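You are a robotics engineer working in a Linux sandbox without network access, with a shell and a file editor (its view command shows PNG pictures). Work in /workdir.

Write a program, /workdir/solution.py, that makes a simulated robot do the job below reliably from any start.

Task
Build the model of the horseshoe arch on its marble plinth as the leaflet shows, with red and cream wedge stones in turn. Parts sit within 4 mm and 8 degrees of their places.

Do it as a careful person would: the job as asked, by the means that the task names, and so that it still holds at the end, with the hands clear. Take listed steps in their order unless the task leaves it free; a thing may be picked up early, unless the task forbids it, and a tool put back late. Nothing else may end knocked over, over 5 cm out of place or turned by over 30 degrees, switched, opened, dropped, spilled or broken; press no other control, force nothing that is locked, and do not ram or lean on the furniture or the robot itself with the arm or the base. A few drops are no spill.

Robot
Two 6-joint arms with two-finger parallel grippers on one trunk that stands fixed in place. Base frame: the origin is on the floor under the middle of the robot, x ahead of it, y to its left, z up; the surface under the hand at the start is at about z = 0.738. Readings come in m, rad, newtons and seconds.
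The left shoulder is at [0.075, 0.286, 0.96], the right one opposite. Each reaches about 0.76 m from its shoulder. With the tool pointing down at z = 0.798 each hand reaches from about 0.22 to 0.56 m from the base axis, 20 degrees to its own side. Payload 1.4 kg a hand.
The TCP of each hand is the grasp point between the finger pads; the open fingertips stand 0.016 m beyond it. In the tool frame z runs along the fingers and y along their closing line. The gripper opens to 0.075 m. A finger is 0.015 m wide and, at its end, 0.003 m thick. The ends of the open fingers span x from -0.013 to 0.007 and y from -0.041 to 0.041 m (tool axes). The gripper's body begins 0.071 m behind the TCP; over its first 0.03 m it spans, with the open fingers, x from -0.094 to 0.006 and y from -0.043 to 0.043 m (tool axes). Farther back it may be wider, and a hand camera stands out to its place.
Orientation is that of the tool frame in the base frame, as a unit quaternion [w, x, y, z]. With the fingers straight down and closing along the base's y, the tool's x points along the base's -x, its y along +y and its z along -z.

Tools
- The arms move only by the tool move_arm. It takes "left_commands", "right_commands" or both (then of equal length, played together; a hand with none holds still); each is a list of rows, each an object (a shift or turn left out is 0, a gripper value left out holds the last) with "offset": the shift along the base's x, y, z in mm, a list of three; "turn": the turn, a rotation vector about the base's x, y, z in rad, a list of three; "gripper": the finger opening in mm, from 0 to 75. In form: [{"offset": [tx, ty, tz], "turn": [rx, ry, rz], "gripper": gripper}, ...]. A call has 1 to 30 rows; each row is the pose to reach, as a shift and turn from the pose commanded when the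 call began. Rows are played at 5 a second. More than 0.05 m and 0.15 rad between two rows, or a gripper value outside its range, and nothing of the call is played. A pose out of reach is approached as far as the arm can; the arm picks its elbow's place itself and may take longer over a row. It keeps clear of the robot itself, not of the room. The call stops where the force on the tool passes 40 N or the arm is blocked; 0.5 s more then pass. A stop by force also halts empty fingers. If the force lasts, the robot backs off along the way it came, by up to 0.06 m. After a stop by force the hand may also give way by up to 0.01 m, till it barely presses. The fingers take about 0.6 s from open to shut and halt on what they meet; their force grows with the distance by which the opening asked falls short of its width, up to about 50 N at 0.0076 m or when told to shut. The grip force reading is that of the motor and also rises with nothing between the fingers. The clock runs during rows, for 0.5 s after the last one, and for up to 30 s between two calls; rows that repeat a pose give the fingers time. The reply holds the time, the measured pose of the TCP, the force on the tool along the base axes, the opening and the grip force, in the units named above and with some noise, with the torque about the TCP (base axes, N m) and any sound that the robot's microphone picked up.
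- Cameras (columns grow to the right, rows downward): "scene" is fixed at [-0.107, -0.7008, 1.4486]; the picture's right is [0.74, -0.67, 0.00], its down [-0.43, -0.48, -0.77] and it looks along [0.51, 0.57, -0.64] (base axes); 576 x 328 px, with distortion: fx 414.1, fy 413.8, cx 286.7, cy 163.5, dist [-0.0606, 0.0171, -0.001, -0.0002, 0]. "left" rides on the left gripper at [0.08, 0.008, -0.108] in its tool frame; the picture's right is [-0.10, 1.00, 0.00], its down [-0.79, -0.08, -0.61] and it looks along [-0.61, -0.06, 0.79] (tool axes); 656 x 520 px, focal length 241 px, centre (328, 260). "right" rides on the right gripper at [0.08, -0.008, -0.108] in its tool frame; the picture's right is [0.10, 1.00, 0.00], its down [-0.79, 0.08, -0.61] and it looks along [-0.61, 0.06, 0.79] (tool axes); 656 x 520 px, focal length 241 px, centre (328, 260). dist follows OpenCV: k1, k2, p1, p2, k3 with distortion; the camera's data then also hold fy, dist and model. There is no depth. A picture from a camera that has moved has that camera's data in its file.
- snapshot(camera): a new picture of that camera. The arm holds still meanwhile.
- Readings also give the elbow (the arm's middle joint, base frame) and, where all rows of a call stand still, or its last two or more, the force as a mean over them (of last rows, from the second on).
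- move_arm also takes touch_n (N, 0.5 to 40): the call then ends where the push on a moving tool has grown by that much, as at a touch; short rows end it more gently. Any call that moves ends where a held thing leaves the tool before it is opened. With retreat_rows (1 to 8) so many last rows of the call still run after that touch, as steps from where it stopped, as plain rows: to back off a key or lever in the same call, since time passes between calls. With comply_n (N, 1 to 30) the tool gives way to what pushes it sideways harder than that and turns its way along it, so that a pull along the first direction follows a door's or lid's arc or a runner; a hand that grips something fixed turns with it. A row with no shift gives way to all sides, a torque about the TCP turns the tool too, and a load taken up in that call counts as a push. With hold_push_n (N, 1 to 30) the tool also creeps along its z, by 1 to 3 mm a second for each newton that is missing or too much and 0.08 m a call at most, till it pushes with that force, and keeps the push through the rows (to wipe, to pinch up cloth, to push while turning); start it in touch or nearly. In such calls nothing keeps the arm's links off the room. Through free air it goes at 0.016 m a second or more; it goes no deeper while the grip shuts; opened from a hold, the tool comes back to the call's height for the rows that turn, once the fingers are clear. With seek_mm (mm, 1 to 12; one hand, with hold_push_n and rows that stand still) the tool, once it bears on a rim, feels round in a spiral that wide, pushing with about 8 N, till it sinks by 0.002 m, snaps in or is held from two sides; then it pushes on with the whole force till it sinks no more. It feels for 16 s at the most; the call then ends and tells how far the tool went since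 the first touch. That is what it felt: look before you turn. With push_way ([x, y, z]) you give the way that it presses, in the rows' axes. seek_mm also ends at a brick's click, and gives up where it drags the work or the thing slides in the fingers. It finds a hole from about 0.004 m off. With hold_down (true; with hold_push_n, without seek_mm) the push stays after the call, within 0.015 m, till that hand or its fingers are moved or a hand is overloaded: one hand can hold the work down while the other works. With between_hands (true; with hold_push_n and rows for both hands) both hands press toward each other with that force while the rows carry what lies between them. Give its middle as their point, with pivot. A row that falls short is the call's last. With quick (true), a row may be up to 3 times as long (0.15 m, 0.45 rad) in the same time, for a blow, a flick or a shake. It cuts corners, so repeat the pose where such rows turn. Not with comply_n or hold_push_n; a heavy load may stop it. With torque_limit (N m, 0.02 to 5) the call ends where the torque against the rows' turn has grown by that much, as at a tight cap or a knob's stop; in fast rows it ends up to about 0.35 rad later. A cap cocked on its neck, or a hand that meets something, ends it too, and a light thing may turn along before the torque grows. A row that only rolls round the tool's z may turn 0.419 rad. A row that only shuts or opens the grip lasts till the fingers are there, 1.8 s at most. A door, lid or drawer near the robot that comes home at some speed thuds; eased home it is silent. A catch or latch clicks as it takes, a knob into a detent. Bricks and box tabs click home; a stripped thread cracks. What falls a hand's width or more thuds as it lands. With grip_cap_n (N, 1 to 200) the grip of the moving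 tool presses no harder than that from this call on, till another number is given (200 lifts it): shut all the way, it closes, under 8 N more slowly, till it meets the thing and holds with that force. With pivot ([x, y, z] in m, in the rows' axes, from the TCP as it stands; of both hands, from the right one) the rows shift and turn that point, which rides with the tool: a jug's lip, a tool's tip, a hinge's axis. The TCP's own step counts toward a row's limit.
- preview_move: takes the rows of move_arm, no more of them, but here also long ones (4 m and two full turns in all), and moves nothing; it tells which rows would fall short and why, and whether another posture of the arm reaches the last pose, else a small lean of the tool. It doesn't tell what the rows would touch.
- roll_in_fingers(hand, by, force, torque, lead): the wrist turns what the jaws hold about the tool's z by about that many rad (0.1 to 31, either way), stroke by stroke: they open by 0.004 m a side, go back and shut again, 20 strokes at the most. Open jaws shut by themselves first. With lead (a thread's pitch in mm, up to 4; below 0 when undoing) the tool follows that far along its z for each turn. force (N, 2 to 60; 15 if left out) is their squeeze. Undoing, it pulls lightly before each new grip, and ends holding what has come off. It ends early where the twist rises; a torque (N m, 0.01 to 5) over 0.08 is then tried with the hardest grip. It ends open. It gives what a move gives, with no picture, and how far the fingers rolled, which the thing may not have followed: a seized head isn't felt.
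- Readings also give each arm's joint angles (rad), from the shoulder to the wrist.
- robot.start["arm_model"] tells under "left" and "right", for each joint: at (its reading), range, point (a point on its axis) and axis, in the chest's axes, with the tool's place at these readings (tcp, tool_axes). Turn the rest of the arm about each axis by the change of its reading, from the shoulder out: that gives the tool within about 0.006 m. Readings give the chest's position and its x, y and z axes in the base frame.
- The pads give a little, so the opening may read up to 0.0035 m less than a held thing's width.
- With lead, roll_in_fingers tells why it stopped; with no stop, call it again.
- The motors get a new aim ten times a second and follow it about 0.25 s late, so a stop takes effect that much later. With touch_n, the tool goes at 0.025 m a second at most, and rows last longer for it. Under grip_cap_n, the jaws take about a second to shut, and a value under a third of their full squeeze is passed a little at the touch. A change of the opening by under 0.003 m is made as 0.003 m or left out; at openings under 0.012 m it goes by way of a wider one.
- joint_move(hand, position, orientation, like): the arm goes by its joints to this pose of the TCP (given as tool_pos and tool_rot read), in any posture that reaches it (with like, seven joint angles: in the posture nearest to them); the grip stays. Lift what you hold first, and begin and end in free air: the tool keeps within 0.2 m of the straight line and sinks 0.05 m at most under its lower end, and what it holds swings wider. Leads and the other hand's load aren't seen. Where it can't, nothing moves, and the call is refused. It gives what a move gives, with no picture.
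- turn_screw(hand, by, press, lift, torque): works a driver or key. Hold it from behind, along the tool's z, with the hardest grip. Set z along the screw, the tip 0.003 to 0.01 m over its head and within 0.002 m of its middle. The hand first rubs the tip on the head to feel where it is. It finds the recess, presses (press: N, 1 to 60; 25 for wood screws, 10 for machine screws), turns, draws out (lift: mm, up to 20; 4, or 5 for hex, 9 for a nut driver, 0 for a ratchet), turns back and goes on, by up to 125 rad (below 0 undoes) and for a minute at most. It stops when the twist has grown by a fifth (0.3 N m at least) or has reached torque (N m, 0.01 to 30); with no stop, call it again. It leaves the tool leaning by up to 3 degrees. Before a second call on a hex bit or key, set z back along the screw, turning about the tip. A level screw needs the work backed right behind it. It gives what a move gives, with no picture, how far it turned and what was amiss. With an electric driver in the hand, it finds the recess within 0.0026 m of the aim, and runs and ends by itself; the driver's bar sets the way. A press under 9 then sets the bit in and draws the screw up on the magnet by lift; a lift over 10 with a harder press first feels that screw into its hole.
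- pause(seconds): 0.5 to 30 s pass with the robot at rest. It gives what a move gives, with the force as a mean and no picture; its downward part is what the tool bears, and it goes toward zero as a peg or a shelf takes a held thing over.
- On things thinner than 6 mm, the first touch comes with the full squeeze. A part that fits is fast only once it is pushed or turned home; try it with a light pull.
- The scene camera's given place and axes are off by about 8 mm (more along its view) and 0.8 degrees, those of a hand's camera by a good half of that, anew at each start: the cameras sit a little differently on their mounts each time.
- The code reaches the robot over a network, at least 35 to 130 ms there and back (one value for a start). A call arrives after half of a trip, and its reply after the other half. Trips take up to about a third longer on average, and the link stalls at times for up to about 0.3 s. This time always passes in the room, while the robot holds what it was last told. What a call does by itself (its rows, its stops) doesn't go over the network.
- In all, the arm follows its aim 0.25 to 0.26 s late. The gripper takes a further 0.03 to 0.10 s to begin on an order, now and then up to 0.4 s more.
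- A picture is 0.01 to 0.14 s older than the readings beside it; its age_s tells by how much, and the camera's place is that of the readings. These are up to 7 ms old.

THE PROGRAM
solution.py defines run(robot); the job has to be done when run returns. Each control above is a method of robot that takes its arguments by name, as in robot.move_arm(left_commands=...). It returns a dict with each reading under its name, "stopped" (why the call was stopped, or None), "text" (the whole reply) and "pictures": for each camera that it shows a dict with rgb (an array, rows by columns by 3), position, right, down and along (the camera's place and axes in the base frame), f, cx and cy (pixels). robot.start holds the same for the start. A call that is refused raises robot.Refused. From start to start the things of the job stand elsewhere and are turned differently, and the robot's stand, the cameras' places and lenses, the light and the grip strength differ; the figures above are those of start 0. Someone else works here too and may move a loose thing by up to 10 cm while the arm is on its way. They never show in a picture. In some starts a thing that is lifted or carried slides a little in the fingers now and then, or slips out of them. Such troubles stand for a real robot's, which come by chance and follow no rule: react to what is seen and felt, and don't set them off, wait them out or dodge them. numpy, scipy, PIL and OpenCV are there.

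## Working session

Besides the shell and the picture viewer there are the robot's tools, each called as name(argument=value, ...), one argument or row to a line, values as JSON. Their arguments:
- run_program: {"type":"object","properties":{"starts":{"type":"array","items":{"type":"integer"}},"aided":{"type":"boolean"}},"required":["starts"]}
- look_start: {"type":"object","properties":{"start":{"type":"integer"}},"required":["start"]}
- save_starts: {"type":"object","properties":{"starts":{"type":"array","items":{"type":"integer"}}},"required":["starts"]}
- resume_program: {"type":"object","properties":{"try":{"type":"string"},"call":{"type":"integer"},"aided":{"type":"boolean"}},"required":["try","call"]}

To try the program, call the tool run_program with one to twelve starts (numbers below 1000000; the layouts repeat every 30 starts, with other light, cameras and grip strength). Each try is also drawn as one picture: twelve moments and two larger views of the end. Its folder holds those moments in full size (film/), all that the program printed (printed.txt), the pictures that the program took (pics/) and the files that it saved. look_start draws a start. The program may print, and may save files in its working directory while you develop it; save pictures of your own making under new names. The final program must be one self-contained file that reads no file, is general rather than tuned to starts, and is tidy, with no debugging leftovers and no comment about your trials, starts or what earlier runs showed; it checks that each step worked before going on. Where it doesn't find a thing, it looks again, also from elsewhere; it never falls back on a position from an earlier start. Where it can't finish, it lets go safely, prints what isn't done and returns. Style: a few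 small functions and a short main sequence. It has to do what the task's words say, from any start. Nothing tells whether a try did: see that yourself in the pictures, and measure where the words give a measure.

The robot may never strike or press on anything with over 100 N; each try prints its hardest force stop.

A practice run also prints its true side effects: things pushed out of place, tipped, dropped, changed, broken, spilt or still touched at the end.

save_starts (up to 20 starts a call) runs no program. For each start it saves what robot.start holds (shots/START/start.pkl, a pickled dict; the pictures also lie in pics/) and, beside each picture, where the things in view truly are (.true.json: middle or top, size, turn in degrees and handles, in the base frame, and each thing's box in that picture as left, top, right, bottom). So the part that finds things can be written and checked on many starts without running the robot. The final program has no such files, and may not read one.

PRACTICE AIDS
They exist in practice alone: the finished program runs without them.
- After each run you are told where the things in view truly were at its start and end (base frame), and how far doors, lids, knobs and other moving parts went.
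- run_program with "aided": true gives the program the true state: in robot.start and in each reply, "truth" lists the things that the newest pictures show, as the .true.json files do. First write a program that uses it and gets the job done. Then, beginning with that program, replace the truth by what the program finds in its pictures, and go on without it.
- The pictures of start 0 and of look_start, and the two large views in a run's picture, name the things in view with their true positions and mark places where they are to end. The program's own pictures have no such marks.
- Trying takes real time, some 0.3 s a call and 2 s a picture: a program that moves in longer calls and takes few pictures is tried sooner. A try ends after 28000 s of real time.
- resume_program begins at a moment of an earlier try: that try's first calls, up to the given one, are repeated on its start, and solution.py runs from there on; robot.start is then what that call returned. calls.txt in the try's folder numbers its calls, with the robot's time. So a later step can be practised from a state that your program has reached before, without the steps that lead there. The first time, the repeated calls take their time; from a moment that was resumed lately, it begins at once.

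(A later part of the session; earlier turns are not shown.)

```bash
cd /workdir/dev; cat src/60_acting.py
```

```text
# ---------------------------------------------------------------- moving an arm

GRIP_FORCE, MOST_DRAG = 25, 20
DITHER = np.array([10, 12, -13, 11, 10, 10]) * 1e-3  # joint swings that just overcome the friction
SLIDES = (3, 0.3, 7, 4, 6, 4), (8, 0.5, 8, 40, 200, 40)  # how a part may sink, or also turn, between the pads


class Arm(ArmModel):
    """Moves an arm to true poses."""

    def __init__(self, robot, world, hand):
        super().__init__(world.belief, hand, robot.start)
        self.robot, self.world, self.other = robot, world, None
        self.command, self.goal = tool_pose(robot.start, hand), self.pose()
        self.stopped_at = None  # the joint angles at a stop, after which the command is in doubt
        self.load, self.parked = None, False
        self.borne = []  # the forces on the tool that the commands make up for
        self.failures = []  # tool poses at which a step did not work
        self.rest = self.socket @ pose(turn=self.side * Z) @ pose((0.25, 0, 0.07), -0.2 * Y) @ POINTING_DOWN

    def send(self, poses, opening=None, **options):
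        """Commands poses as they are read; gives the pose reached and why the robot stopped."""
        grip = {} if opening is None else {"gripper": float(min(opening / MM, 75))}
        self.anchor()
        rows = [{"offset": (shift / MM).tolist(), "turn": turn.tolist(), **grip}
                for shift, turn in zip(*step_to(self.command, poses))]
        try:
            reply = self.robot.move_arm(**{self.hand + "_commands": rows}, **options)
        except self.robot.Refused as refusal:
            return self.command, f"a move was refused: {refusal}"
        self.command, self.parked = poses[-1], False
        return tool_pose(reply, self.hand), self.note(reply)

    def note(self, reply):
        """Takes in the readings after a move; gives why it was cut short, if it was."""
        self.read(tool_pose(reply, self.hand))
        self.width = reply[self.hand + "_width"]
        stop = reply["stopped"] or "a pose was out of reach" * ("out of reach" in reply["text"])
        for arm in (self, self.other) if stop else ():
            arm.command, arm.stopped_at = tool_pose(reply, arm.hand), list(reply[arm.hand + "_joint angles"])
        return stop

    def anchor(self):
        """After a stop, names the pose from which the robot is to count its rows."""
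        if self.stopped_at:
            turn = np.roll(Rotation.from_matrix(self.command[:3, :3]).as_quat(), 1)
            with suppress(self.robot.Refused):
                reply = self.robot.joint_move(hand=self.hand, position=self.command[:3, 3].tolist(),
                                              orientation=turn.tolist(), like=self.stopped_at)
                self.stopped_at = None
                self.note(reply)

    def play(self, poses, opening=None, **options):
        """Like send, for any number of poses; raises a Setback if the arm is held up or loses its load."""
        for first in range(0, len(poses), 30):
            reached, stop = self.send(poses[first:first + 30], opening, **options)
            shift, turn = step_to(self.command, reached)
            if norm(shift) > 0.05 + sum(7 * MM * norm(force) for _, _, force in self.borne):
                share = np.linspace(0.1, 1, 10)[:, None]
                stop = self.send(moved(self.command, share * shift, share * turn))[1] or "the arm fell short"
            if self.load and (self.width < 12 * MM or "left the tool" in stop):
                part, self.load, self.borne, self.goal = self.load, None, [], self.pose()
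                self.open(part.kind.widths[0] + GAPE)
                self.world.lose([part], "slipped out of the fingers")
            if stop:
                self.goal = self.pose()
                raise Setback(stop)

    def posture(self, T):
        """The joint angles to command for true tool poses that lie close together."""
        q = self.joints_for(T)
        middle = q.reshape(-1, 6).mean(0)
        return q - sag(self.side, middle) - joint_torques(self.side, middle, self.borne) / STIFFNESS

    def follow(self, postures, goal, opening=None):
        self.goal = goal
        limited = postures.clip(LOWEST * (1, 1, 0, 1, 1, 1), HIGHEST)
        self.play(self.socket @ link_poses(self.side, limited)[:, -1], opening)

    def glide(self, T, step=0.008, dither=0.45, settle=0.0):
        """Moves straight to T.  Dither on the way and fading dither at the end unstick the joints."""
        shift, turn = step_to(self.goal, T)
        count = int(max(norm(shift) / step, norm(turn) / 0.06)) + 1
        fading = np.linspace(settle, 0, int(12 * settle) + 1)
        share = np.r_[np.arange(1, count + 1) / count, np.ones(len(fading))][:, None]
        swing = np.r_[np.full(count, dither), fading] * (-1) ** np.arange(len(share))
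        self.follow(self.posture(moved(self.goal, share * shift, share * turn)) + np.outer(swing, DITHER), T)

    def feel_to(self, T, step):
        """Glides to T in short legs; stops and gives False where something holds the tool back."""
        start, (shift, turn) = self.goal, step_to(self.goal, T)
        legs = int(norm(shift) / 0.016) + 1
        for leg in range(1, legs + 1):
            self.glide(moved(start, shift * leg / legs, turn * leg / legs), step, settle=0.5 * (leg == legs))
            if norm(step_to(self.goal, self.pose())[0]) > 0.011:
                return False
        return True

    def strain(self, T, force):
        """Moves to a pose close by while it takes up this force on the fingertips."""
        self.borne = [(6, PINCH, force)]
        first, last = self.commanded(), self.posture(T)
        count = 2 + int(np.abs(last - first).max() / 0.06)
        self.follow(np.linspace(first, last, 2 * count + 1)[1:] + np.outer((0.45, -0.45) * count, DITHER), T)

    def draw(self, shift, press=0):
        """Moves by a level shift, taking up the drag by degrees, then slackens; gives how far the tool has come."""
        start, goal, way, come, drag = self.pose(), self.goal, unit(shift), 0 * Z, 0
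        try:
            self.strain(goal, press * Z)
            while (shift - come) @ way > 3 * MM and drag < MOST_DRAG:
                self.strain(moved(goal, min(come @ way + 0.012, norm(shift)) * way), press * Z - drag * way)
                come = step_to(start, self.pose())[0] * (1, 1, 0)
                drag += max(150 * (step_to(goal, self.goal)[0] - come) @ way, -0.5)
                if press and (goal - self.pose())[2, 3] > 0.012:  # slipped off what it pressed on
                    break
        finally:
            self.strain(moved(goal, come), 0 * Z)
        return come

    def commanded(self):
        return solve_joints(self.side, inv(self.socket) @ self.command)

    def travel(self, T, room, opening=None):
        """Moves to T round whatever is in the way, and slowly where it comes near."""
        balls = finger_balls(self.width, opening or self.width)[::3]
        if self.load:
            points = self.load.kind.shape.skin
            points = apply(self.load.relative(), points[::len(points) // 60])
            balls = np.r_[balls, np.c_[points, np.zeros(len(points))]]
        way = route(self, room, self.commanded(), self.posture(T), balls)
        if way is None:
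            raise Setback("there is no free way for the arm")
        fine = np.concatenate([np.linspace(a, b, 50) for a, b in zip(way, way[1:])])
        links = self.links(fine)
        strides = room.clearance(links[1:], balls, 0.05).clip(min=0.006) * 0.8
        shifts, turns = (norm(step, axis=1) for step in step_to(links[:-1, -1], links[1:, -1]))
        rows = np.r_[0, np.max([shifts / strides, turns / 0.13, np.abs(np.diff(fine, axis=0)).max(1) / 0.17], 0).cumsum()]
        count = int(rows[-1]) + 3
        speed = np.minimum(np.arange(1, count + 1), np.arange(count, 0, -1)).clip(max=3)
        times = speed.cumsum() / speed.sum() * rows[-1]
        self.follow(np.transpose([np.interp(times, rows, joint) for joint in fine.T]), T, opening)

    def open(self, opening):
        if abs(self.width - min(opening, OPEN)) > 3 * MM:
            self.play(np.array([self.command]), opening)

    def shut(self):
        self.play(np.array([self.command] * 3), 0, grip_cap_n=GRIP_FORCE)

    def release(self):
        """Gives the load's weight over to what it rests on, and opens."""
        self.borne = []
        self.glide(self.goal, dither=0)
        self.load = None
        self.send(np.array([self.command]), self.width + GAPE)


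# ---------------------------------------------------------------- looking, taking and leaving

class Hands:
    """What both arms can do, with the help of their cameras."""

    def __init__(self, robot):
        self.robot, self.world, self.steps = robot, World(), building_steps()
        self.arms = [Arm(robot, self.world, hand) for hand in SIDES]
        self.arms[0].other, self.arms[1].other = self.arms[::-1]
        self.seats = [seat for step in self.steps for seat in step]
        self.looks = []
        self.unchecked = False  # whether a hand has been at the arch since it was last inspected

    def travel(self, arm, T, opening=None):
        if T is not arm.rest:
            self.park(arm.other)
        arm.travel(T, Room(surface(self.world.standing()), arm_surface(arm.other)), opening)

    def park(self, arm):
        if not arm.parked:
            self.travel(arm, arm.rest)
            arm.parked = True

    def look(self, arm):
        view = self.world.observe(arm, self.robot.snapshot(camera=arm.hand)["pictures"][arm.hand])
        if arm.load:
            self.world.belief.loosen(arm.load.slot, (0.15, 0.03, 0.15, 1, 1 if arm.load.kind.round else 4, 1))
            self.world.realign(view, arm.load, *SLIDES)
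        return view

    def look_at(self, point, arms=None, ideal=None):
        used = [eye for target, eye in self.looks if norm(target - point) < 0.08]
        arm, T = viewpoint(self.world, arms or self.arms, point, used, ideal)
        self.looks.append((point, (T @ arm.mount)[:3, 3] if arm else point))
        if arm:
            self.travel(arm, T)
            return self.look(arm)

    def look_for_plinth(self):
        for _ in range(4):
            if self.look_at(self.world.plinth.pose()[:3, 3]) and self.world.plinth.shows():
                break

    def part_in(self, seat):
        return next((part for part in self.world.parts if part.seat is seat), None)

    def arch(self):
        """The seated parts that can still be knocked out of place."""
        seats = self.seats[8:] if self.part_in(self.seats[8]) else self.steps[3]
        return [part for part in map(self.part_in, seats) if part]

    def guides(self, seat):
        """The parts that a part has to be fitted into on its way to the seat."""
        return list(map(self.part_in, {TYMPANUM: self.steps[3], RED: self.steps[4], CREAM: self.steps[4]}.get(seat.kind, [])))

    def target_of(self, seat, shift=0 * Z):
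        """A seat's pose in the plinth's frame: the panel enters where the springers are, the stones follow the panel."""
        guides = [part.relative() for part in self.guides(seat)]
        if seat.kind is TYMPANUM and shift[2] > 0.01:
            right, left = (apply(T, -0.02 * X)[1] for T in guides)
            return moved(seat.local, (right + left) / 2 * Y, (right - left) / 0.104 * Z)
        return guides[0] @ inv(self.seats[8].local) @ seat.local if seat.kind in STONES else seat.local

    def measure(self, view, part, seat):
        """Takes a part to be on the seat, and fits it from there; gives whether it shows."""
        home = self.target_of(seat)
        part.attach(self.world.plinth, home, seat.doubts[0], home)
        part.seat = seat
        if view:
            self.world.realign(view, part, *seat.doubts[1:])
        return bool(view) and part.shows() and (part.kind is not RED or has_colour(view, view.redness, RED, part.pose()))

    def inspect(self, parts, arms=None):
        """Measures seated parts from the front.  It takes two views to call one out of place, three to call it lost."""
        doubted, astray, absent = list(parts), [part for part in parts if part.astray], []
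        for attempt in range(4):
            arms = arms if arms and not attempt else [arm for arm in self.arms if not arm.load]
            view = doubted and self.look_at(np.mean([part.middle() for part in doubted], 0), arms,
                                            apply(self.world.plinth.pose(), (0, -0.25, 0.27)))
            if view and not attempt and not self.world.model_shows():
                self.look_for_plinth()
                continue
            for part in doubted[:] if view else ():
                if not self.measure(view, part, part.seat):
                    absent += [part] * (part.share > 0.3)
                elif part.in_place() or part in astray:
                    doubted.remove(part)
                    part.astray = not part.in_place()
                else:
                    astray.append(part)
        self.unchecked = any(part in astray and not part.astray for part in doubted)
        gone = [part for part in doubted if absent.count(part) > 2 and not any(
            other.seat.rests_on(part.seat) for other in parts if other not in doubted)]
        if gone:
            self.world.lose(gone, "is not on its seat")

    def steer(self, arm, target, tolerance):
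        """Brings the tool to target(), which every picture tells better."""
        for grace in (0, 1, 2, 2):
            if leeway(arm.joints_for(target())) < -0.03:
                break
            arm.glide(target(), 0.006, settle=1)
            self.look(arm)
            shift, turn = step_to(arm.pose(), target())
            if np.hypot(norm(shift * (1, 1, 0.6)), 0.04 * norm(turn)) < tolerance + grace * MM:
                return
        raise Setback("the hand does not get to its place")

    def pick(self, station, choice):
        arm, grasp, width = station.hold(choice)
        part, planned = station.owner, station.owner.pose()
        square, opening = inv(planned) @ station.pose, OPEN if station.wide else width + GAPE

        def target(shift=0 * Z):
            if part not in self.world.parts or not part.kind.near(planned, part.pose(), 0.006, 0.12):
                raise Setback(f"the {part.kind.name} is not where it was")
            upright = part.kind.round and abs(planned[2, 2]) > 0.9
            return moved((moved(planned, (part.pose() - planned)[:3, 3]) if upright else part.pose()) @ square @ grasp, shift)

        self.travel(arm, target(station.shifts[0]), opening)
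        view = self.look(arm)
        if part.seat:
            self.unchecked, part.astray = True, part.astray and not part.amiss()
            if part.amiss():
                raise Setback(f"the {part.kind.name} does not show where it was")
        elif part in self.world.parts and not part.shows():
            self.world.realign(view, part, 10 * ON_TABLE)
            if part.amiss():
                self.world.lose([part], "does not show where it was")
< truncated lines 288-409 >
... Y] * bool(others)
        return any(self.set_aside(other, depth) for other in others)

    def come_over(self, station, part):
        """Brings shut fingers to a station at a loose part; gives the arm and the tool's pose for it."""
        choice = station.costs.min(2).argmin()
        (arm, grasp, _), planned = station.hold(choice), part.pose()
        station.blame(choice)  # should it be needed again, another way is tried
        self.travel(arm, moved(station.pose @ grasp, station.shifts[0]), 1 * MM)
        self.look(arm)
        if part not in self.world.parts or not part.kind.near(planned, part.pose(), 0.008, 0.12):
            raise Setback(f"the {part.kind.name} is not where it was")
        return arm, station.pose @ grasp

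    def shove(self, part):
        """Moves a part that cannot be taken where it lies over the table, with shut fingers."""
        (station, shift), middle = plan_shove(self.world, self.arms, part), part.middle()
        if not station:
            return False
        arm, beside = self.come_over(station, part)
        try:
            self.steer(arm, lambda: moved(beside, part.middle() - middle), 3 * MM)
            come = arm.draw(shift, (2.5 + 1.5 * part.kind.weight) * (station.kind is BROW))
            arm.glide(moved(arm.goal, -0.008 * unit(shift) * (station.kind is BESIDE)))
        finally:
            arm.glide(moved(arm.goal, station.shifts[0]))
        part.attach(None, moved(part.pose(), come), 0)
        self.world.lose([part], "had to be shoved")

    def raise_panel(self, panel):
        """Swings the lying panel up onto its foot with a fingertip."""
        planned = panel.pose()
        station = min(swings_for(self.arms, panel, surface(self.world.standing(panel)), planned),
                      key=lambda station: station.check().costs.min())
        if np.isinf(station.costs.min()) or not panel.kind.lies_flat(planned):
            return False
        arm, T = self.come_over(station, panel)
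        before, *arc = inv(planned) @ moved(T, station.shifts[1:-1])
        try:
            self.steer(arm, lambda: panel.pose() @ before, 1.5 * MM)
            for T in panel.pose() @ arc:
                arm.glide(T, 5 * MM)
        finally:
            arm.glide(moved(arm.goal, HOVER * Z), 4 * MM)
        panel.attach(None, raised(planned), 0)
        self.world.lose([panel], "had to be raised")

    def free(self, part):
        """Does what it can for a part for which there is no way to its seat."""
        if has_toppled(part):
            return self.raise_panel(part) or self.make_room(part) or self.shove(part)
        if self.make_room(part):
            return True
        if not part.seat and np.isinf(cost_to_take(self.arms, part, surface(self.world.standing(part)))):
            return self.shove(part)
        return part.picks < 8 and self.set_aside(part)

    def push_home(self, part):
        """Pushes a low stone that stands out back against the panel, with shut fingers."""
        part.pushes += 1
        home = self.world.plinth.pose() @ self.target_of(part.seat)
        out = home[:3, 2] * (1, 1, 0)
        others = Room(surface(self.world.standing(part)))
        station = Station(OUTER_FACE, home, self.arms, others, (0.025 * out, 0 * out)).check()
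        if np.isinf(station.costs.min()):
            return False
        choice = station.costs.min(2).argmin()
        arm, grasp, _ = station.hold(choice)
        station.blame(choice)  # should it be needed again, another way is tried

        def target(gap):
            return moved(self.world.plinth.pose() @ self.target_of(part.seat) @ grasp, gap * out)

        self.travel(arm, moved(target(0.03), 0.01 * Z), 1 * MM)
        self.look(arm)
        self.steer(arm, lambda: target(0.015), 1.5 * MM)
        self.unchecked, part.astray = True, False
        try:
            arm.glide(target(-2 * MM * part.pushes), 1 * MM, settle=0.5)
        finally:
            arm.glide(target(0.03))
        self.inspect(self.arch(), [arm])
        return True

    def pull_rod(self, x, shift):
        """Takes the rod at x low down and draws it by the shift, and the plinth with it."""
        world = self.world

        def rod():
            return world.plinth.pose() @ pose(x * X)

        station = Station(ROD, rod(), self.arms, Room(surface(world.standing())), (0.1 * Z, 0 * Z)).check()
        station.costs += Station(ROD, moved(rod(), shift), self.arms, Room(surface(world.loose() + [world.leaflet])),
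                                 (0.1 * Z, 0 * Z)).check().costs
        if np.isinf(station.costs.min()):
            return False
        arm, grasp, width = station.hold(station.costs.min(2).argmin())
        self.travel(arm, moved(rod() @ grasp, (ROD_TOP * MM + 0.03 - grasp[2, 3]) * Z), width + GAPE)
        above = arm.goal
        self.look(arm)
        if not PLINTH.near(station.pose, rod(), 0.008, 0.1):
            raise Setback("the plinth was moved")
        try:
            self.steer(arm, lambda: rod() @ grasp, 2.5 * MM)
            arm.shut()
            shift = arm.draw(shift)
        finally:
            arm.open(width + GAPE)
            arm.glide(moved(arm.goal, (above - arm.goal)[2, 3] * Z))
        world.note_drag(x, shift)
        self.look(arm)
        return True


# ---------------------------------------------------------------- the job

SIGHTS = [(x, y, 0.025) for x, y in ((-0.13, -0.38), (-0.13, 0.38), (0.15, -0.4), (0.15, 0.4), (-0.19, 0), (0.12, 0),
                                     (0, -0.62), (0, 0.62))] + [(0, 0, 0.2)]  # as shifts from the plinth


class Builder(Hands):
    def __init__(self, robot):
        super().__init__(robot)
        self.home = self.stand = None  # the plinth's pose at first, and when its reach was last checked
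        self.next_stand = None

    def survey(self):
        """Finds the plinth and the leaflet, and learns both arms' errors from them."""
        world = self.world
        for arm in self.arms:
            arm.open(OPEN)
        for y in (0.01, -0.01, -0.35, 0.35, -0.15, 0.15, -0.55, 0.55) * 2:
            if not world.plinth:
                self.look_at(np.array([0.5, y, TABLE]), [self.arms[y < 0]])
        if not world.plinth:
            raise Setback("the plinth was not found")
        for arm in sorted(self.arms, key=lambda arm: arm.parked):
            for i, (x, y) in enumerate([(0, 0), (0, 0), (0, 0), (0.2, 0), (0.2, -0.15), (0.2, 0.15)] * 2):
                if i < 3 or arm.rough() or not world.leaflet:
                    self.look_at(world.plinth.middle() + (x, y, 0), [arm])
        if not world.leaflet:
            raise Setback("the leaflet, which the arms have to avoid, was not found")

    def find_seated(self, view):
        """Notes lost parts that have come to lie on an open seat, rightly or not."""
        world = self.world
        for seat in self.open_seats() if world.upset else ():
            there = [part for part in world.loose(seat.kind)
                     if seat.kind.near(part.pose(), world.plinth.pose() @ seat.local, 0.01, 0.3)]
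            if not self.part_in(seat) and (there or seat.kind in world.missing()):
                part = there[0] if there else Thing(world.belief, seat.kind, seat.local, 0)
                if self.measure(view, part, seat) and part.share > 0.5 or there:
                    world.parts += [part] * (not there)
                    self.inspect([part])
                else:
                    world.belief.release(part.slot)
                    if seat.kind in STONES and part.share > 0.5:
                        world.find_in_groove(view, seat)

    def search(self):
        """Looks round until every part is accounted for, or the table and the model have been seen twice."""
        world, tried = self.world, []
        askew = world.plinth.pose() @ pose(turn=RANDOM.normal(np.pi / 2, 0.1) * Z)
        sights = [*(askew[:3, 3] + SIGHTS), *apply(askew, SIGHTS)]
        while world.missing() and sights:
            unsure = [part for part in world.loose() if not part.confirmed()
                      and part.kind in world.missing() and tried.count(part) < 2]
            if unsure:
                hand = min(self.arms, key=lambda arm: arm.parked).pose()[:3, 3]
                tried.append(min(unsure, key=lambda part: norm(part.middle() - hand)))
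            self.find_seated(self.look_at(tried[-1].middle() if unsure else (world.lost_at or sights).pop(0)))
            world.upset |= len(sights) <= len(SIGHTS)
            self.unchecked = True  # a falling part may have hit the arch
        for part in world.loose():
            if not part.confirmed():
                world.forget(part)
        world.lost_at.clear()
        world.expected = {kind: min(count, sum(part.kind is kind for part in world.parts))
                          for kind, count in STOCK.items()}
        world.ground = world.ground or [*apply(world.plinth.pose(), PLINTH.shape.pieces[0])[:, :2],
                                        *(part.middle()[:2] for part in world.parts)]

    def draw_plinth_near(self):
        """If a seat is out of reach, draws the plinth nearer by its rods."""
        world = self.world
        if self.home is None:
            self.home = world.plinth.pose()
        if self.next_stand is None:
            self.next_stand = plan_stand(world, self.arms, self.home, free_grasps(self.steps))
        if self.next_stand is not None:
            world.reserved = [sweep(world.plinth.pose(), self.next_stand)]
            for part in in_the_way(world, world.reserved[0]):
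                self.set_aside(part)
            for _ in range(14):
                shifts = {x: apply(self.next_stand - world.plinth.pose(), x * X) for x in (ROD_X * MM, -ROD_X * MM)}
                x = max(shifts, key=lambda x: norm(shifts[x]))
                length = min(norm(shifts[x]), 0.035) + 3 * MM  # the arm's give takes up the last bit
                if length < 0.01 or not self.pull_rod(x, length * unit(shifts[x])):
                    break
        world.reserved, self.next_stand = [], None

    def fetch_shut_in(self):
        """Brings out the parts that are out of reach, or that the growing model would keep the hands from."""
        world = self.world
        for part in world.loose():
            last = max(i for i, seat in enumerate(self.seats) if seat.kind is part.kind)
            model = [apply(world.plinth.pose() @ seat.local, seat.kind.shape.skin) for seat in self.seats[:last]]
            bare = surface([world.plinth, world.leaflet])
            cost = part in world.parts and cost_to_take(self.arms, part, bare)
            if np.isinf(cost):
                self.shove(part)
            elif cost and cost_to_take(self.arms, part, np.concatenate([bare, *model])) > cost + 2:
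                self.set_aside(part)

    def prepare(self):
        """Makes sure that all parts are known and, each time the plinth stands anew, within reach."""
        world = self.world
        if not world.leaflet:
            self.survey()
        self.search()
        if self.stand is None or not PLINTH.near(self.stand, world.plinth.pose(), 0.01, 0.1):
            self.draw_plinth_near()
            self.fetch_shut_in()
            self.stand = world.plinth.pose()

    def sits(self, seat):
        part = self.part_in(seat)
        return bool(part) and not part.astray

    def open_seats(self):
        """The seats that the first unfinished step still has to fill."""
        return next(filter(None, ([seat for seat in step if not self.sits(seat)] for step in self.steps)), [])

    def mend(self, seats):
        """Pushes back a low stone, or takes off what was built on top of a seat that needs work."""
        if any(part and part.stands_out() and self.push_home(part) for part in map(self.part_in, seats)):
            return True
        step = next(i for i, step in enumerate(self.steps) if seats[0] in step)
        above = [part for later in self.steps[step + 1:] for part in map(self.part_in, later) if part]
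        return bool(above) and self.set_aside(above[-1])

    def supply(self, kind):
        """The loose parts of a kind; one that has fallen onto the plinth goes first."""
        parts = self.world.loose(kind)
        if not parts:
            self.world.expected, self.world.upset = dict(STOCK), True
            raise Setback(f"a {kind.name} was not found")
        return [part for part in parts if apply(part.pose(), kind.shape.corners)[:, 2].min() > TABLE + 0.01] or parts

    def advance(self):
        """Does one more move toward the finished model; gives False when none is left to do."""
        self.looks.clear()
        held = [arm.load for arm in self.arms if arm.load]
        if not held:
            self.prepare()
        if self.unchecked:
            self.inspect(self.arch())
        for arm in sorted(self.arms, key=lambda arm: arm.parked):
            if not self.open_seats():
                self.inspect(self.arch(), [arm])
        seats = self.open_seats()
        if not held and (not seats or self.mend(seats)):
            return bool(seats)
        parts = held or [part for part in map(self.part_in, seats) if part][:1] or self.supply(seats[0].kind)
        seats = [seat for seat in seats if self.part_in(seat) in (None, *parts) and seat.kind is parts[0].kind]
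        if seats and not (held and held[0].amiss()) and self.carry(parts, seats):
            return True
        return self.set_aside(held[0]) if held else any(self.free(part) for part in parts)

    def let_go(self):
        """Puts down what a hand still holds; gives False when there is no more to do."""
        return any(self.set_aside(arm.load) for arm in self.arms if arm.load)

    def clear_hands(self):
        for arm in self.arms:
            self.park(arm)

    def undone(self):
        return [seat.kind.name for seat in self.seats if not self.sits(seat)]

    def report(self):
        away = 0 if self.home is None else PLINTH.offset(self.home, self.world.plinth.pose())[0]
        if away > 0.05:
            print(f"The plinth stays {100 * away:.0f} cm from where it stood; pushing it back would loosen the arch.")
        print("Not in place: " + ", ".join(self.undone()) if self.undone() else "The arch is built.")

    def persist(self, move, patience):
        """Repeats a move until it has no more to do, or has gone wrong too often at one stage of the model."""
        stages = []
        for _ in range(200):
            try:
                if not move():
                    return
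            except Setback as setback:
                print("Setback:", setback)
                stages.append(len(self.undone()))
                if stages.count(stages[-1]) > patience:
                    return


def run(robot):
    builder = Builder(robot)
    builder.persist(builder.advance, 12)
    builder.persist(builder.let_go, 3)
    builder.persist(builder.clear_hands, 1)
    builder.report()
```

```bash
cd /workdir/dev; export OMP_NUM_THREADS=1; sed -n 286,412p src/60_acting.py
```

```text
            if part.amiss():
                self.world.lose([part], "does not show where it was")
        way_out = [target(shift) for shift in station.shifts[-2::-1]]
        try:
            arm.glide(way_out[-1], settle=0.6)
            self.steer(arm, target, (1.1 if part.kind is FOOT else 1.8) * MM)
            held = inv(arm.pose()) @ target() @ inv(grasp)
            arm.shut()
            if not -5 * MM < arm.width - width < (25 if station.wide else 4) * MM:
                arm.open(opening)
                self.world.lose([part], "was not between the fingers")
            shift, turn = step_to(inv(grasp), held)
            doubt = (3, 1, 3, 150, 50, 150) if station.wide else (0.7, 0.3, 0.7, 12, 7 if part.kind.round else 20, 12)
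            plumb = pose(PINCH, np.arctan2(arm.goal[2, 0], arm.goal[2, 2]) * Y)
            part.attach(arm, moved(inv(grasp), shift * (1, 0, 1), turn * Y), doubt, plumb)
            arm.load, part.seat, part.astray, part.picks = part, None, False, part.picks + 1
            arm.borne = [(6, apply(part.relative(), part.kind.shape.middle), -part.kind.weight * Z)]
            way_out = [moved(arm.goal, shift) for shift in station.shifts[-2::-1]]
        finally:
            for T in way_out:
                arm.glide(T)
        self.look(arm)

    def place(self, station, choice):
        """Brings the held part to a seat or to a stop on the table, and lets go once it is there."""
        arm, grasp, _ = station.hold(choice)
        part, seat, plinth = arm.load, station.owner, self.world.plinth
        part.local = part.local @ inv(grasp @ part.relative())  # the same pose, as the plan sees it

        def target(shift):
            goal = plinth.pose() @ self.target_of(seat, shift) if seat else station.pose
            if seat and not part.kind.near(plinth.pose() @ seat.local, station.pose, 0.008, 0.1):
                raise Setback("the plinth was moved")
            if seat and part.amiss() or not part.kind.near(part.relative(), inv(grasp), 0.005, 0.2):
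                raise Setback(f"the {part.kind.name} slid in the fingers")
            return moved(goal, shift) @ inv(part.relative())

        self.travel(arm, target(station.shifts[0]))
        view = self.look(arm)
        if seat and not self.world.model_shows():
            self.look_for_plinth()
            raise Setback("the model does not show where it was")
        for guide in self.guides(seat) if seat else ():
            if not self.measure(view, guide, guide.seat):
                self.measure(None, guide, guide.seat)
            elif not guide.in_place():
                self.inspect([guide])
                raise Setback(f"the {guide.kind.name} seems to have moved")
        way_out = [target(shift) for shift in station.shifts[-2::-1]]
        try:
            if seat:
                self.unchecked = True
                self.insert(arm, station, target)
            else:
                arm.glide(target(station.shifts[-1]), 0.005, settle=0.5)
            arm.release()
            part.attach(None, station.again.pose, 1.5 * ON_TABLE)
            part.judged_from = np.inf
            if seat:
                self.measure(None, part, seat)
        finally:
            for T in way_out:
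                arm.glide(T)
        view = self.look(arm)
        if seat and not (part.kind.round and self.measure(view, part, seat) and part.in_place()):
            self.inspect([part] if part.kind.round else self.arch(), [arm])

    def insert(self, arm, station, target):
        """Takes the held part onto its rod or into its groove; where it does not enter, aims anew."""
        seat, (aim, home) = station.owner, station.shifts[1:]
        way, deep = unit(aim - home), norm(aim - home) > 0.02
        entered, slack = (aim - 0.013 * way, 3.5 * MM) if deep else (home, seat.slack)
        for attempt, aside in enumerate(np.outer((0, 0, 1, -1, 2, -2, 0), self.world.plinth.pose()[:3, 1] * MM)):
            self.steer(arm, lambda: target(aim + aside), 1.3 * MM)
            wedged = 2.5 * MM * (attempt == 6 and seat.kind in STONES)  # a wedged stone settles once it is free
            if self.advance_to(arm, target, entered + aside, way, slack + wedged):
                if not deep or self.advance_to(arm, target, home, way, seat.slack):
                    return
                depth = step_to(arm.pose(), target(entered))[0] @ way
                if depth > 6 * MM and seat.kind is not TYMPANUM:  # cocked on its rod, it slides on once it is free
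                    return arm.glide(target(entered - depth * way))
                break
        raise Setback(f"the {station.kind.name} did not go in")

    def advance_to(self, arm, target, shift, way, slack):
        """Moves in against the way, gently; gives whether the part got to the shift."""
        stride = 5 * MM if arm.load.kind is TYMPANUM else 1.5 * MM  # a lingering panel would turn the springers
        for beyond in (0, 1 * MM, 2 * MM):
            T = target(shift - beyond * way)
            free = arm.feel_to(T, max(stride, norm(step_to(arm.goal, T)[0]) / 30))
            self.look(arm)
            short = step_to(target(shift) @ pose(PINCH), arm.pose() @ pose(PINCH))[0]
            if short @ way < slack and norm(short) < slack + 3 * MM:
                return True
            if not free or short @ way > 5 * MM and beyond:
                break
        return False

    def carry(self, parts, seats):
        """Does the next pick or place that brings one of the parts to a seat, or else aside."""
        stations, choices = plan_transfer(self.world, self.arms, parts, seats)
        if stations:
            part = stations[0].owner
            held = part.parent in self.arms
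            if held and part.picks > 3:  # the plans for this part go round in circles
                stations[1].blame(choices[0])
            try:
                (self.place if held else self.pick)(stations[held], choices[0])
            except Setback:
                stations[held].blame(choices[0])
                raise
        return bool(stations)

    def set_aside(self, part, depth=3):
        """Moves a part to a free spot, and before it whatever keeps the hand from it."""
        if part.parent in self.arms or self.carry([part], []):
            return self.carry([part], [])
        return depth and not part.seat and self.make_room(part, depth - 1)

    def make_room(self, part, depth=3):
        others = blockers(self.world, self.arms, part)
        arm = min(self.arms, key=lambda arm: norm(arm.socket[:3, 3] - part.middle()))
        lane = part.middle() + np.outer(np.linspace(0, 0.25, 50), unit(arm.socket[:3, 3] - part.middle()))
        self.world.reserved += [lane + 0.03 * Y, lane - 0.03 * Y] * bool(others)
        return any(self.set_aside(other, depth) for other in others)

    def come_over(self, station, part):
```

```bash
cd /workdir/dev; export OMP_NUM_THREADS=1; grep -n "def swings_for" -A32 src/50_planning.py; grep -n "def raised" -A14 src/50_planning.py; grep -n "def hook" -A36 src/20_parts.py; cat lg.sh; python rp.py 071_start2010 373 400
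```

```text
288:def swings_for(arms, panel, others, T):
289-    """Stations whose shifts lead a fingertip under the upper flange of the panel at pose T, and round its foot."""
290-    room, hinge, stations = Room(others), raised(T) @ pose(18.45 * MM * Y, -np.pi / 2 * Z), []
291-    free = room.tree.query(apply(raised(T), panel.kind.shape.skin[::4]))[0].min() > 5 * MM
292-    for around in span(0.5, 0.25):
293-        y, radius = 55 * np.sin(around), np.hypot(ARCH_CENTRE + 55 * np.cos(around), 30)
294-        arc = [(-radius * np.cos(a), y, radius * np.sin(a) + 4) for a in np.linspace(0.23, np.pi / 2, 7)]
295-        lead_in = [np.add(arc[0], (-15, 0, rise)) for rise in (40, 0)]
296-        shifts = np.array([*lead_in, *arc, (46, y, radius), (46, y, radius + 40)]) * MM  # the foot may slide a little
297-        stations.append(Station(FLANGE, hinge, arms, room, shifts @ hinge[:3, :3].T, 8 * around ** 2 if free else np.inf))
298-    return stations
299-
300-
301-def cost_to_take(arms, part, others, T=None):
302-    stations = (swings_for if has_toppled(part) else sources_for)(arms, part, others, part.pose() if T is None else T)
303-    return min(station.check().costs.min() for station in stations)
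304-
305-
306-def shoved(part, shift, lever):
307-    """Roughly the pose of a part after a push by the shift, so far to the left of its middle."""
308-    share = 1 / (1 + (lever / 0.058) ** 2)
309-    turn = -share * norm(shift) * lever / 0.058 ** 2
310-    return pose(part.middle() + share * shift, turn * Z) @ pose(-part.middle()) @ part.pose()
311-
312-
313-def cost_after_shove(arms, part, others, T):
314-    """The cost to take a part at pose T.  The lying panel may need more shoves, till its top faces an arm."""
315-    rays = [(apply(T, part.kind.shape.middle) - arm.socket[:3, 3]) * (1, 1, 0) for arm in arms]
316-    shoves = [40 * norm(turn_onto(ray, -T[:3, 2])) + 1500 * (norm(ray) - 0.52) ** 2 for ray in rays]
317-    return min(cost_to_take(arms, part, others, T), 20 + min(shoves) if has_toppled(part) else np.inf)
318-
319-
320-def holds_for(arms, part, way, lever):
283:def raised(T):
284-    """The pose in which the panel stands once it is swung up from pose T onto its foot."""
285-    return facing(np.r_[T[:2, 3], TABLE], -T[:3, 2]) @ pose(18.45 * MM * X, np.pi / 2 * Z)
286-
287-
288-def swings_for(arms, panel, others, T):
289-    """Stations whose shifts lead a fingertip under the upper flange of the panel at pose T, and round its foot."""
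290-    room, hinge, stations = Room(others), raised(T) @ pose(18.45 * MM * Y, -np.pi / 2 * Z), []
291-    free = room.tree.query(apply(raised(T), panel.kind.shape.skin[::4]))[0].min() > 5 * MM
292-    for around in span(0.5, 0.25):
293-        y, radius = 55 * np.sin(around), np.hypot(ARCH_CENTRE + 55 * np.cos(around), 30)
294-        arc = [(-radius * np.cos(a), y, radius * np.sin(a) + 4) for a in np.linspace(0.23, np.pi / 2, 7)]
295-        lead_in = [np.add(arc[0], (-15, 0, rise)) for rise in (40, 0)]
296-        shifts = np.array([*lead_in, *arc, (46, y, radius), (46, y, radius + 40)]) * MM  # the foot may slide a little
297-        stations.append(Station(FLANGE, hinge, arms, room, shifts @ hinge[:3, :3].T, 8 * around ** 2 if free else np.inf))
203:def hook(name, rolls, turns, needed, wanted):
204-    """A place for one corner of the shut fingertips, which hooks onto an edge there and draws it along x.
205-
206-    The tips have to stand out from the fingers in the needed directions, and should in the wanted ones.
207-    Each is given by its degrees from straight up and round from x; the first picks the corner.
208-    """
209-    kind = Kind(name, PALM)
210-    tools = (spins(Z, turns)[:, None, None] @ pose(turn=np.outer(rolls, X))[:, None] @ spins(Y, 60)).reshape(-1, 4, 4)
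211-    corners = np.concatenate([finger.corners for finger in FINGERS.values()])
212-    directions = Rotation.from_euler("yz", needed + wanted, degrees=True).apply(Z)
213-    foremost = corners[(apply(tools, corners) @ directions.T).argmax(1)]
214-    blunt = foremost[..., 2] < corners[:, 2].max()
215-    usable = ~blunt[:, :len(needed)].any(1)
216-    kind.grasps, kind.costs = (tools @ pose(-foremost[:, 0]))[usable], 2.5 * blunt[usable].sum(1)
217-    kind.widths, kind.margins = np.zeros(usable.sum()), np.ones(usable.sum())
218-    return kind
219-
220-
221-BROW = hook("edge of a part's top", (0.95, -0.95, 1.1, -1.1, 1.25, -1.25), 48,  # a hand on its side reaches farthest
222-            [(173, 0), (180, 0)], [(170, 30), (170, -30), (167, 0), (164, 0)])
223-FLANGE = hook("underside of a flange", span(1.2, 0.24), 24, [(66, 0), (172, 180)], [(62, 20), (62, -20), (52, 0)])
224-
225-
226-def link_poses(side, q):
227-    """The poses of the six links and of the tool, seen from the arm's base."""
228-    places = [(0, 0, 0), SHOULDER * X, UPPER_ARM * Z, (-0.06, 0, 0.245), WRIST * Z, (0, 0, 0), TCP]
229-    angles = (q - np.pi / 2 * np.eye(6)[4]) @ np.eye(6, 7)
230-    links = pose(places, joint_axes(side) * angles[..., None])
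231-    for i in range(1, 7):
232-        links[..., i, :, :] = links[..., i - 1, :, :] @ links[..., i, :, :]
233-    return links
234-
235-
236-def joint_axes(side):
237-    return np.array([-side * Z, Y, Y, Y, -side * X, -side * Z, 0 * Z])
238-
239-
#!/bin/bash
# lg.sh RUN from to [width] [grep -v pattern]
awk -v a=$2 -v b=$3 '$1>=a && $1<=b {$2="";$3="";print}' /workdir/runs/$1/log.txt | grep -vE "${5:-== advance|-> True|plan_transfer|END seat}" | sed -E 's/ +/ /g; s/\[ /[/g; s/\. / /g; s/\.\]/]/g' | cut -c1-${4:-140}
374 r 14 cmd [-214 -341   47] got [-214 -342   47] at [ 183 -523 1041] F [ 3 -2  3] w0.0  
375 l 24 cmd [ 253 -554 -215] got [ 253 -556 -214] at [468 -58 828] F [12 -3 -2] w0.0  
377 l 20 cmd [ -1   1 -39] got [ -1   3 -42] at [466 -55 786] F [ 7 -1 -3] w0.0  
379 l 14 cmd [0 0 0] got [ 0 -1  0] at [466 -56 786] F [-2  0  0] w0.0  
381 l 4 cmd [-11 -10   0] got [-12 -10  -3] at [454 -65 783] F [ 7 -2 -3] w0.0  
382 l 5 cmd [-5 -4 18] got [-4 -3 15] at [451 -68 798] F [ 1  1 -1] w0.0  
383 l 5 cmd [-8 -7 16] got [-7 -8 20] at [444 -76 818] F [ 3 -1  0] w0.0  
384 l 5 cmd [-10  -9  13] got [-11  -8  13] at [433 -84 830] F [ 4 -1 -1] w0.0  
385 l 5 cmd [-12 -11  10] got [-12 -11  10] at [421 -96 841] F [-8  3  0] w0.0  
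386 l 5 cmd [-13 -12   6] got [-13 -12   5] at [ 408 -108  846] F [ 4 -1 -2] w0.0  
387 l 5 cmd [-14 -13   2] got [-13 -13   5] at [ 394 -120  851] F [ 7 -4 -1] w0.0  
388 l 11 cmd [-34 -31  -5] got [-34 -31  -7] at [ 361 -151  844] F [ 3 -1 -1] w0.0  
389 l 12 cmd [ 0  0 40] got [-2 -1 37] at [ 359 -153  881] F [ 1 -1 -4] w0.0  
390 l 25 cmd [-145  651  156] got [-141  651  161] at [ 218  498 1042] F [2 2 3] w0.0  
391 r 13 cmd [149 338 -32] got [148 337 -30] at [ 331 -186 1011] F [-2  0 -1] w0.0  
393 r 13 cmd [-149 -338   32] got [-148 -338   32] at [ 183 -524 1044] F [ 4 -4  4] w0.0  
394 l 20 cmd [ 133 -545  -59] got [ 129 -543  -57] at [347 -45 985] F [-1  2  0] w0.0  
396 l 20 cmd [-133  545   59] got [-130  544   57] at [ 217  500 1042] F [1 0 1] w0.0  
397 r 14 cmd [214 341 -47] got [213 343 -47] at [ 396 -182  997] F [3 3 3] w0.0  
399 r 11 cmd [  16  -72 -185] got [  18  -71 -183] at [ 414 -253  814] F [0 1 0] w44.1  
```

```bash
cd /workdir/dev; export OMP_NUM_THREADS=1; ls ../runs/071_start2010/pics | awk -F_ '$1>=370 && $1<=396' | tr '\n' ' '; ls ../runs/071_start2010/ov | tail -50 | tr '\n' ' '; cat m2.py; ./lg.sh 071_start2010 370 398 200
```

```text
372_right.json 372_right.png 374_right.json 374_right.png 377_right.json 377_right.png 380_right.json 380_right.png 385_right.json 385_right.png 388_right.json 388_right.png 392_left.json 392_left.png 395_right.json 395_right.png 121.jpg 122.jpg 123.jpg 124.jpg 125.jpg 126.jpg 127.jpg 128.jpg 129.jpg 130.jpg 131.jpg 132.jpg 133.jpg 134.jpg 135.jpg 136.jpg 137.jpg 138.jpg 139.jpg 140.jpg 141.jpg 142.jpg 143.jpg 144.jpg 145.jpg 146.jpg 147.jpg 148.jpg 149.jpg 150.jpg 151.jpg 152.jpg 153.jpg 154.jpg 155.jpg 156.jpg 157.jpg 158.jpg 159.jpg 160.jpg 161.jpg 162.jpg 163.jpg 164.jpg 165.jpg 166.jpg 167.jpg 168.jpg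 169.jpg 170.jpg """m2.py RUN:pic[:x,y,w,h] ... -> tmp/m.png (overlays, each 520 wide)"""
import sys,cv2,numpy as np
ims=[]
for a in sys.argv[1:]:
    p=a.split(':'); x,y,w,h=map(int,(p[2] if len(p)>2 else '128,30,400,320').split(','))
    im=cv2.imread(f'/workdir/runs/{p[0]}/ov/{int(p[1]):03d}.jpg')[2*y:2*(y+h),2*x:2*(x+w)]
    im=cv2.resize(im,(520,416),interpolation=cv2.INTER_AREA); cv2.putText(im,a,(3,14),0,.5,(255,255,0)); ims.append(im)
c=min(len(ims),3 if len(ims)!=4 else 2); ims+=[0*ims[0]]*(-len(ims)%c)
cv2.imwrite('/workdir/tmp/m.png',np.vstack([np.hstack(ims[i:i+c]) for i in range(0,len(ims),c)]))
371 forget cream[445 -118]
371 pic111 r off [-0.2 1.6 -2.2] [-5 6 14] w0.0 n18 mar 0.76/0.5 spr 0.79/1.0 cap 0.58/0.5
371 inspect [springer[502 -288] springer[546 -160]]
371 look_at [524 -224 888] [left right] [288 -143 1008]
373 pic112 r off [0.2 0.1 -1.5] [1 8 1] w0.0 n18 mar 0.75/0.4 spr 0.66/1.0 spr 0.75/1.0
373 arch s6[0.2,-0.1,-0.2]0m75 s7[0.1,0.,-0.3]3m66
373 -> [[] []]
373 free tympanum[432 -110]
373 raise_panel tympanum[432 -110]
376 pic113 l off [0.4 -0.9 -1.7] [5 -5 0] w0.0 n18 mar 0.53/0.4 tym 0.86/1.0 red 0.66/1.0 LOW cream[348 -219] capital[501 -292]
378 pic114 l off [-1 0.7 -2 ] [1 2 -1] w0.0 n18 mar 0.12/0.2 tym 0.83/1.0 red 0.59/0.6
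380 pic115 l off [-0.5 -0.1 -1.3] [3 -1 -3] w0.0 n18 mar 0.14/0.2 tym 0.77/1.0 red 0.62/0.6
389 forget tympanum[387 -154]
389 !! SETBACK the tympanum panel had to be raised
389 PRINT Setback: the tympanum panel had to be raised
389 look_at [387 -154 763]
392 pic116 r off [-1.3 -0.8 -0.5] [1 -0 -1] w0.0 n18 mar 0.80/0.4 spr 0.73/1.0 spr 0.64/0.5 LOW cream[348 -219]
392 look_at [422 -115 756]
395 pic117 l off [-1.4 2.1 1.3] [-1 2 1] w0.0 n18 mar 0.63/0.5 tym 1.00/1.0 red 0.91/1.0 LOW cream[348 -219]
395 inspect [springer[502 -288] springer[546 -160]]
395 look_at [524 -224 888] [left right] [288 -143 1008]
398 pic118 r off [-0.4 0.6 -0.2] [4 -0 1] w0.0 n18 mar 0.70/0.4 spr 0.71/1.0 spr 0.78/1.0
398 arch s6[0.3,-0.1,-0.2]0m78 s7[0.1,0.,-0.3]3m69
398 -> [[] []]
398 free tympanum[422 -115]
398 raise_panel tympanum[422 -115]
398 -> False
398 make_room tympanum[422 -115]
398 blockers [left right] tympanum[422 -115]
398 -> [red[421 -240]]
398 set_aside red[421 -240] 3
398 -> [[St(red [421 -240 751]) St(red [520 -456 751])] [882]]
398 pick St(red [421 -240 751]) 882 right tilt 28 grip [0 0 4] w30 cost 1.6 q [13 29 121 20 115 70]
```

```bash
cd /workdir/dev; export OMP_NUM_THREADS=1; python m2.py 071_start2010:113 071_start2010:114 071_start2010:115 071_start2010:117; grep -n "raise_panel\|had to be\|pic1[2-7].*tym" ../runs/071_start2010/log.txt | cut -c1-170 | tail -60
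```

```text
307: 369   873  203    !! SETBACK the tympanum panel had to be shoved
308: 369   873  203  PRINT Setback: the tympanum panel had to be shoved
320: 373   889  212   raise_panel tympanum[ 432. -110.] 
325: 389   925  214    !! SETBACK the tympanum panel had to be raised
326: 389   925  214  PRINT Setback: the tympanum panel had to be raised
339: 398   957  221   raise_panel tympanum[ 422. -115.] 
363: 413   991  233   raise_panel tympanum[ 423. -115.] 
364: 416  1005  234    pic124 l off [2.6 1.7 2.5] [ 3. -4.  3.] w0.0 n18 mar 0.54/0.4 tym 0.92/1.0 red 0.58/0.9 LOW capital[ 502. -292.] 
365: 418  1010  234    pic125 l off [-0.8 -0.8 -1.4] [-0. -1. -4.] w0.0 n18 mar 0.08/0.1 tym 0.92/0.9 red 0.62/0.5  
367: 427  1027  235    !! SETBACK the tympanum panel had to be raised
368: 427  1027  235  PRINT Setback: the tympanum panel had to be raised
373: 433  1049  240   pic127 l off [-0.2  1.8  0.7] [-0.  0.  3.] w0.0 n18 mar 0.68/0.5 red 0.86/1.0 tym 0.96/1.0 LOW cream[ 348. -219.] 
381: 436  1058  241   raise_panel tympanum[ 412. -125.] 
382: 439  1069  243    pic129 l off [3.1 2.3 3.2] [ -3. -13.   5.] w0.0 n18 mar 0.45/0.4 tym 0.91/1.0 red 0.55/0.9 LOW capital[ 501. -292.] 
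383: 441  1074  243    pic130 l off [-0.7 -0.4  0.4] [ 2. -5. -4.] w0.0 n18 mar 0.13/0.2 tym 0.96/1.0 red 0.78/0.3  
385: 450  1091  243    !! SETBACK the tympanum panel had to be raised
386: 450  1091  243  PRINT Setback: the tympanum panel had to be raised
391: 456  1116  252   pic132 l off [0.7 1.2 0.7] [1. 1. 1.] w0.0 n18 mar 0.63/0.5 red 0.81/1.0 tym 0.95/1.0 LOW cream[ 348. -219.] 
399: 459  1126  253   raise_panel tympanum[ 406. -135.] 
416: 461  1134  258   raise_panel tympanum[ 406. -135.] 
417: 464  1146  261    pic135 l off [1.6 1.4 2.2] [-1. -6.  2.] w0.0 n18 mar 0.60/0.4 tym 0.99/0.9 red 0.37/0.4  
418: 466  1152  261    pic136 l off [ 0.2 -0.5  0.7] [-3. -5. -1.] w0.0 n18 mar 0.64/0.3 tym 0.94/0.9 foo 0.68/0.7 LOW capital[ 502. -292.] 
420: 475  1170  261    !! SETBACK the tympanum panel had to be raised
421: 475  1170  261  PRINT Setback: the tympanum panel had to be raised
426: 481  1194  269   pic138 l off [-0.1  0.9  0.6] [ 0.  0. -1.] w0.0 n19 mar 0.68/0.5 red 0.83/1.0 tym 0.95/1.0  
434: 484  1204  271   raise_panel tympanum[ 399. -142.] 
435: 487  1215  272    pic140 l off [2.6 1.9 1.9] [ 7. -5.  5.] w0.0 n19 mar 0.44/0.4 cre 0.83/1.0 tym 0.93/1.0 LOW capital[ 502. -292.] 
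436: 489  1220  273    pic141 l off [-1.8 -0.2 -2.8] [ 2.  2. -1.] w0.0 n19 mar 0.13/0.1 cre 0.49/0.5 tym 0.94/1.0  
437: 491  1224  273    pic142 l off [-1.2  0.1 -1.7] [-0. -0. -1.] w0.0 n19 mar 0.13/0.1 cre 0.46/0.5 tym 0.92/1.0  
439: 500  1241  273    !! SETBACK the tympanum panel had to be raised
440: 500  1241  273  PRINT Setback: the tympanum panel had to be raised
445: 505  1258  279   pic144 r off [-0.6  0.4 -1.3] [ 6.  4. -1.] w74.5 n19 mar 0.79/0.5 red 0.69/1.0 tym 0.94/1.0  
453: 507  1261  280   raise_panel tympanum[ 394. -150.] 
477: 522  1297  291   raise_panel tympanum[ 394. -150.] 
487: 524  1305  295      pic151 r off [0.6 1.7 1.7] [-5. -8.  3.] w43.7 n18 mar 0.39/0.4 tym 0.63/0.8 red 0.57/0.6  
494: 524  1305  295   raise_panel tympanum[ 394. -150.] 
495: 527  1317  296    pic152 l off [1.7 1.9 0.6] [ 5. -5.  6.] w0.0 n18 mar 0.36/0.4 cre 0.81/1.0 tym 0.96/1.0 LOW capital[ 502. -292.] 
496: 529  1322  296    pic153 l off [-1.6 -0.3 -0.6] [ 2.  2. -3.] w0.0 n18 mar 0.13/0.1 cre 0.66/0.6 tym 1.03/1.0  
497: 531  1326  297    pic154 l off [-0.3 -0.8  1.2] [-0. -4. -4.] w0.0 n18 mar 0.10/0.1 cre 0.63/0.6 tym 1.03/1.0  
499: 540  1343  297    !! SETBACK the tympanum panel had to be raised
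500: 540  1343  297  PRINT Setback: the tympanum panel had to be raised
505: 545  1359  301   pic156 r off [ 0.1  0.  -0.1] [11.  1.  2.] w43.7 n18 mar 0.81/0.5 red 0.73/1.0 tym 0.96/1.0  
513: 547  1362  303   raise_panel tympanum[ 389. -157.] 
514: 550  1373  305    pic158 l off [1.3 1.9 2.3] [-0. -6.  7.] w0.0 n18 mar 0.36/0.5 cre 0.84/1.0 tym 0.94/1.0  
515: 552  1378  305    pic159 l off [-0.4 -0.2 -0.1] [ 3. -2. -4.] w0.0 n18 mar 0.29/0.2 cre 0.58/1.0 tym 1.01/1.0  
517: 561  1396  305    !! SETBACK the tympanum panel had to be raised
518: 561  1396  305  PRINT Setback: the tympanum panel had to be raised
523: 566  1412  310   pic161 r off [ 0.3 -0.8  0.1] [10.  2. -2.] w43.7 n18 mar 0.81/0.5 red 0.70/1.0 tym 1.00/1.0  
531: 568  1415  311   raise_panel tympanum[ 385. -162.] 
532: 571  1426  313    pic163 l off [2.5 2.1 2.7] [  3. -10.   6.] w0.0 n18 mar 0.31/0.4 cre 0.86/1.0 tym 0.99/1.0  
533: 573  1431  314    pic164 l off [-1.5  0.5 -1.2] [2. 4. 1.] w0.0 n18 mar 0.16/0.0 cre 0.64/0.5 tym 1.03/0.9  
534: 575  1435  314    pic165 l off [-1.  -0.5  0.3] [-0.  2. -2.] w0.0 n18 mar 0.13/0.0 cre 0.64/0.6 tym 1.02/0.9  
536: 584  1452  314    !! SETBACK the tympanum panel had to be raised
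537: 584  1452  314  PRINT Setback: the tympanum panel had to be raised
542: 590  1475  320   pic167 l off [-1.2  2.3  0.8] [-3.  4.  3.] w0.0 n18 mar 0.81/0.5 red 0.89/1.0 tym 0.95/1.0  
550: 593  1485  322   raise_panel tympanum[ 377. -168.] 
551: 596  1497  326    pic169 l off [1.8 2.5 2. ] [ 2. -6.  4.] w0.0 n18 mar 0.50/0.2 tym 0.96/1.0 cre 0.85/1.0  
552: 598  1503  326    pic170 l off [-0.5 -0.1  0. ] [-2. -1. -4.] w0.0 n18 mar 0.65/0.1 tym 0.96/1.0 cre 0.66/0.2 LOW capital[ 502. -292.] 
554: 607  1521  326    !! SETBACK the tympanum panel had to be raised
555: 607  1521  326  PRINT Setback: the tympanum panel had to be raised
```

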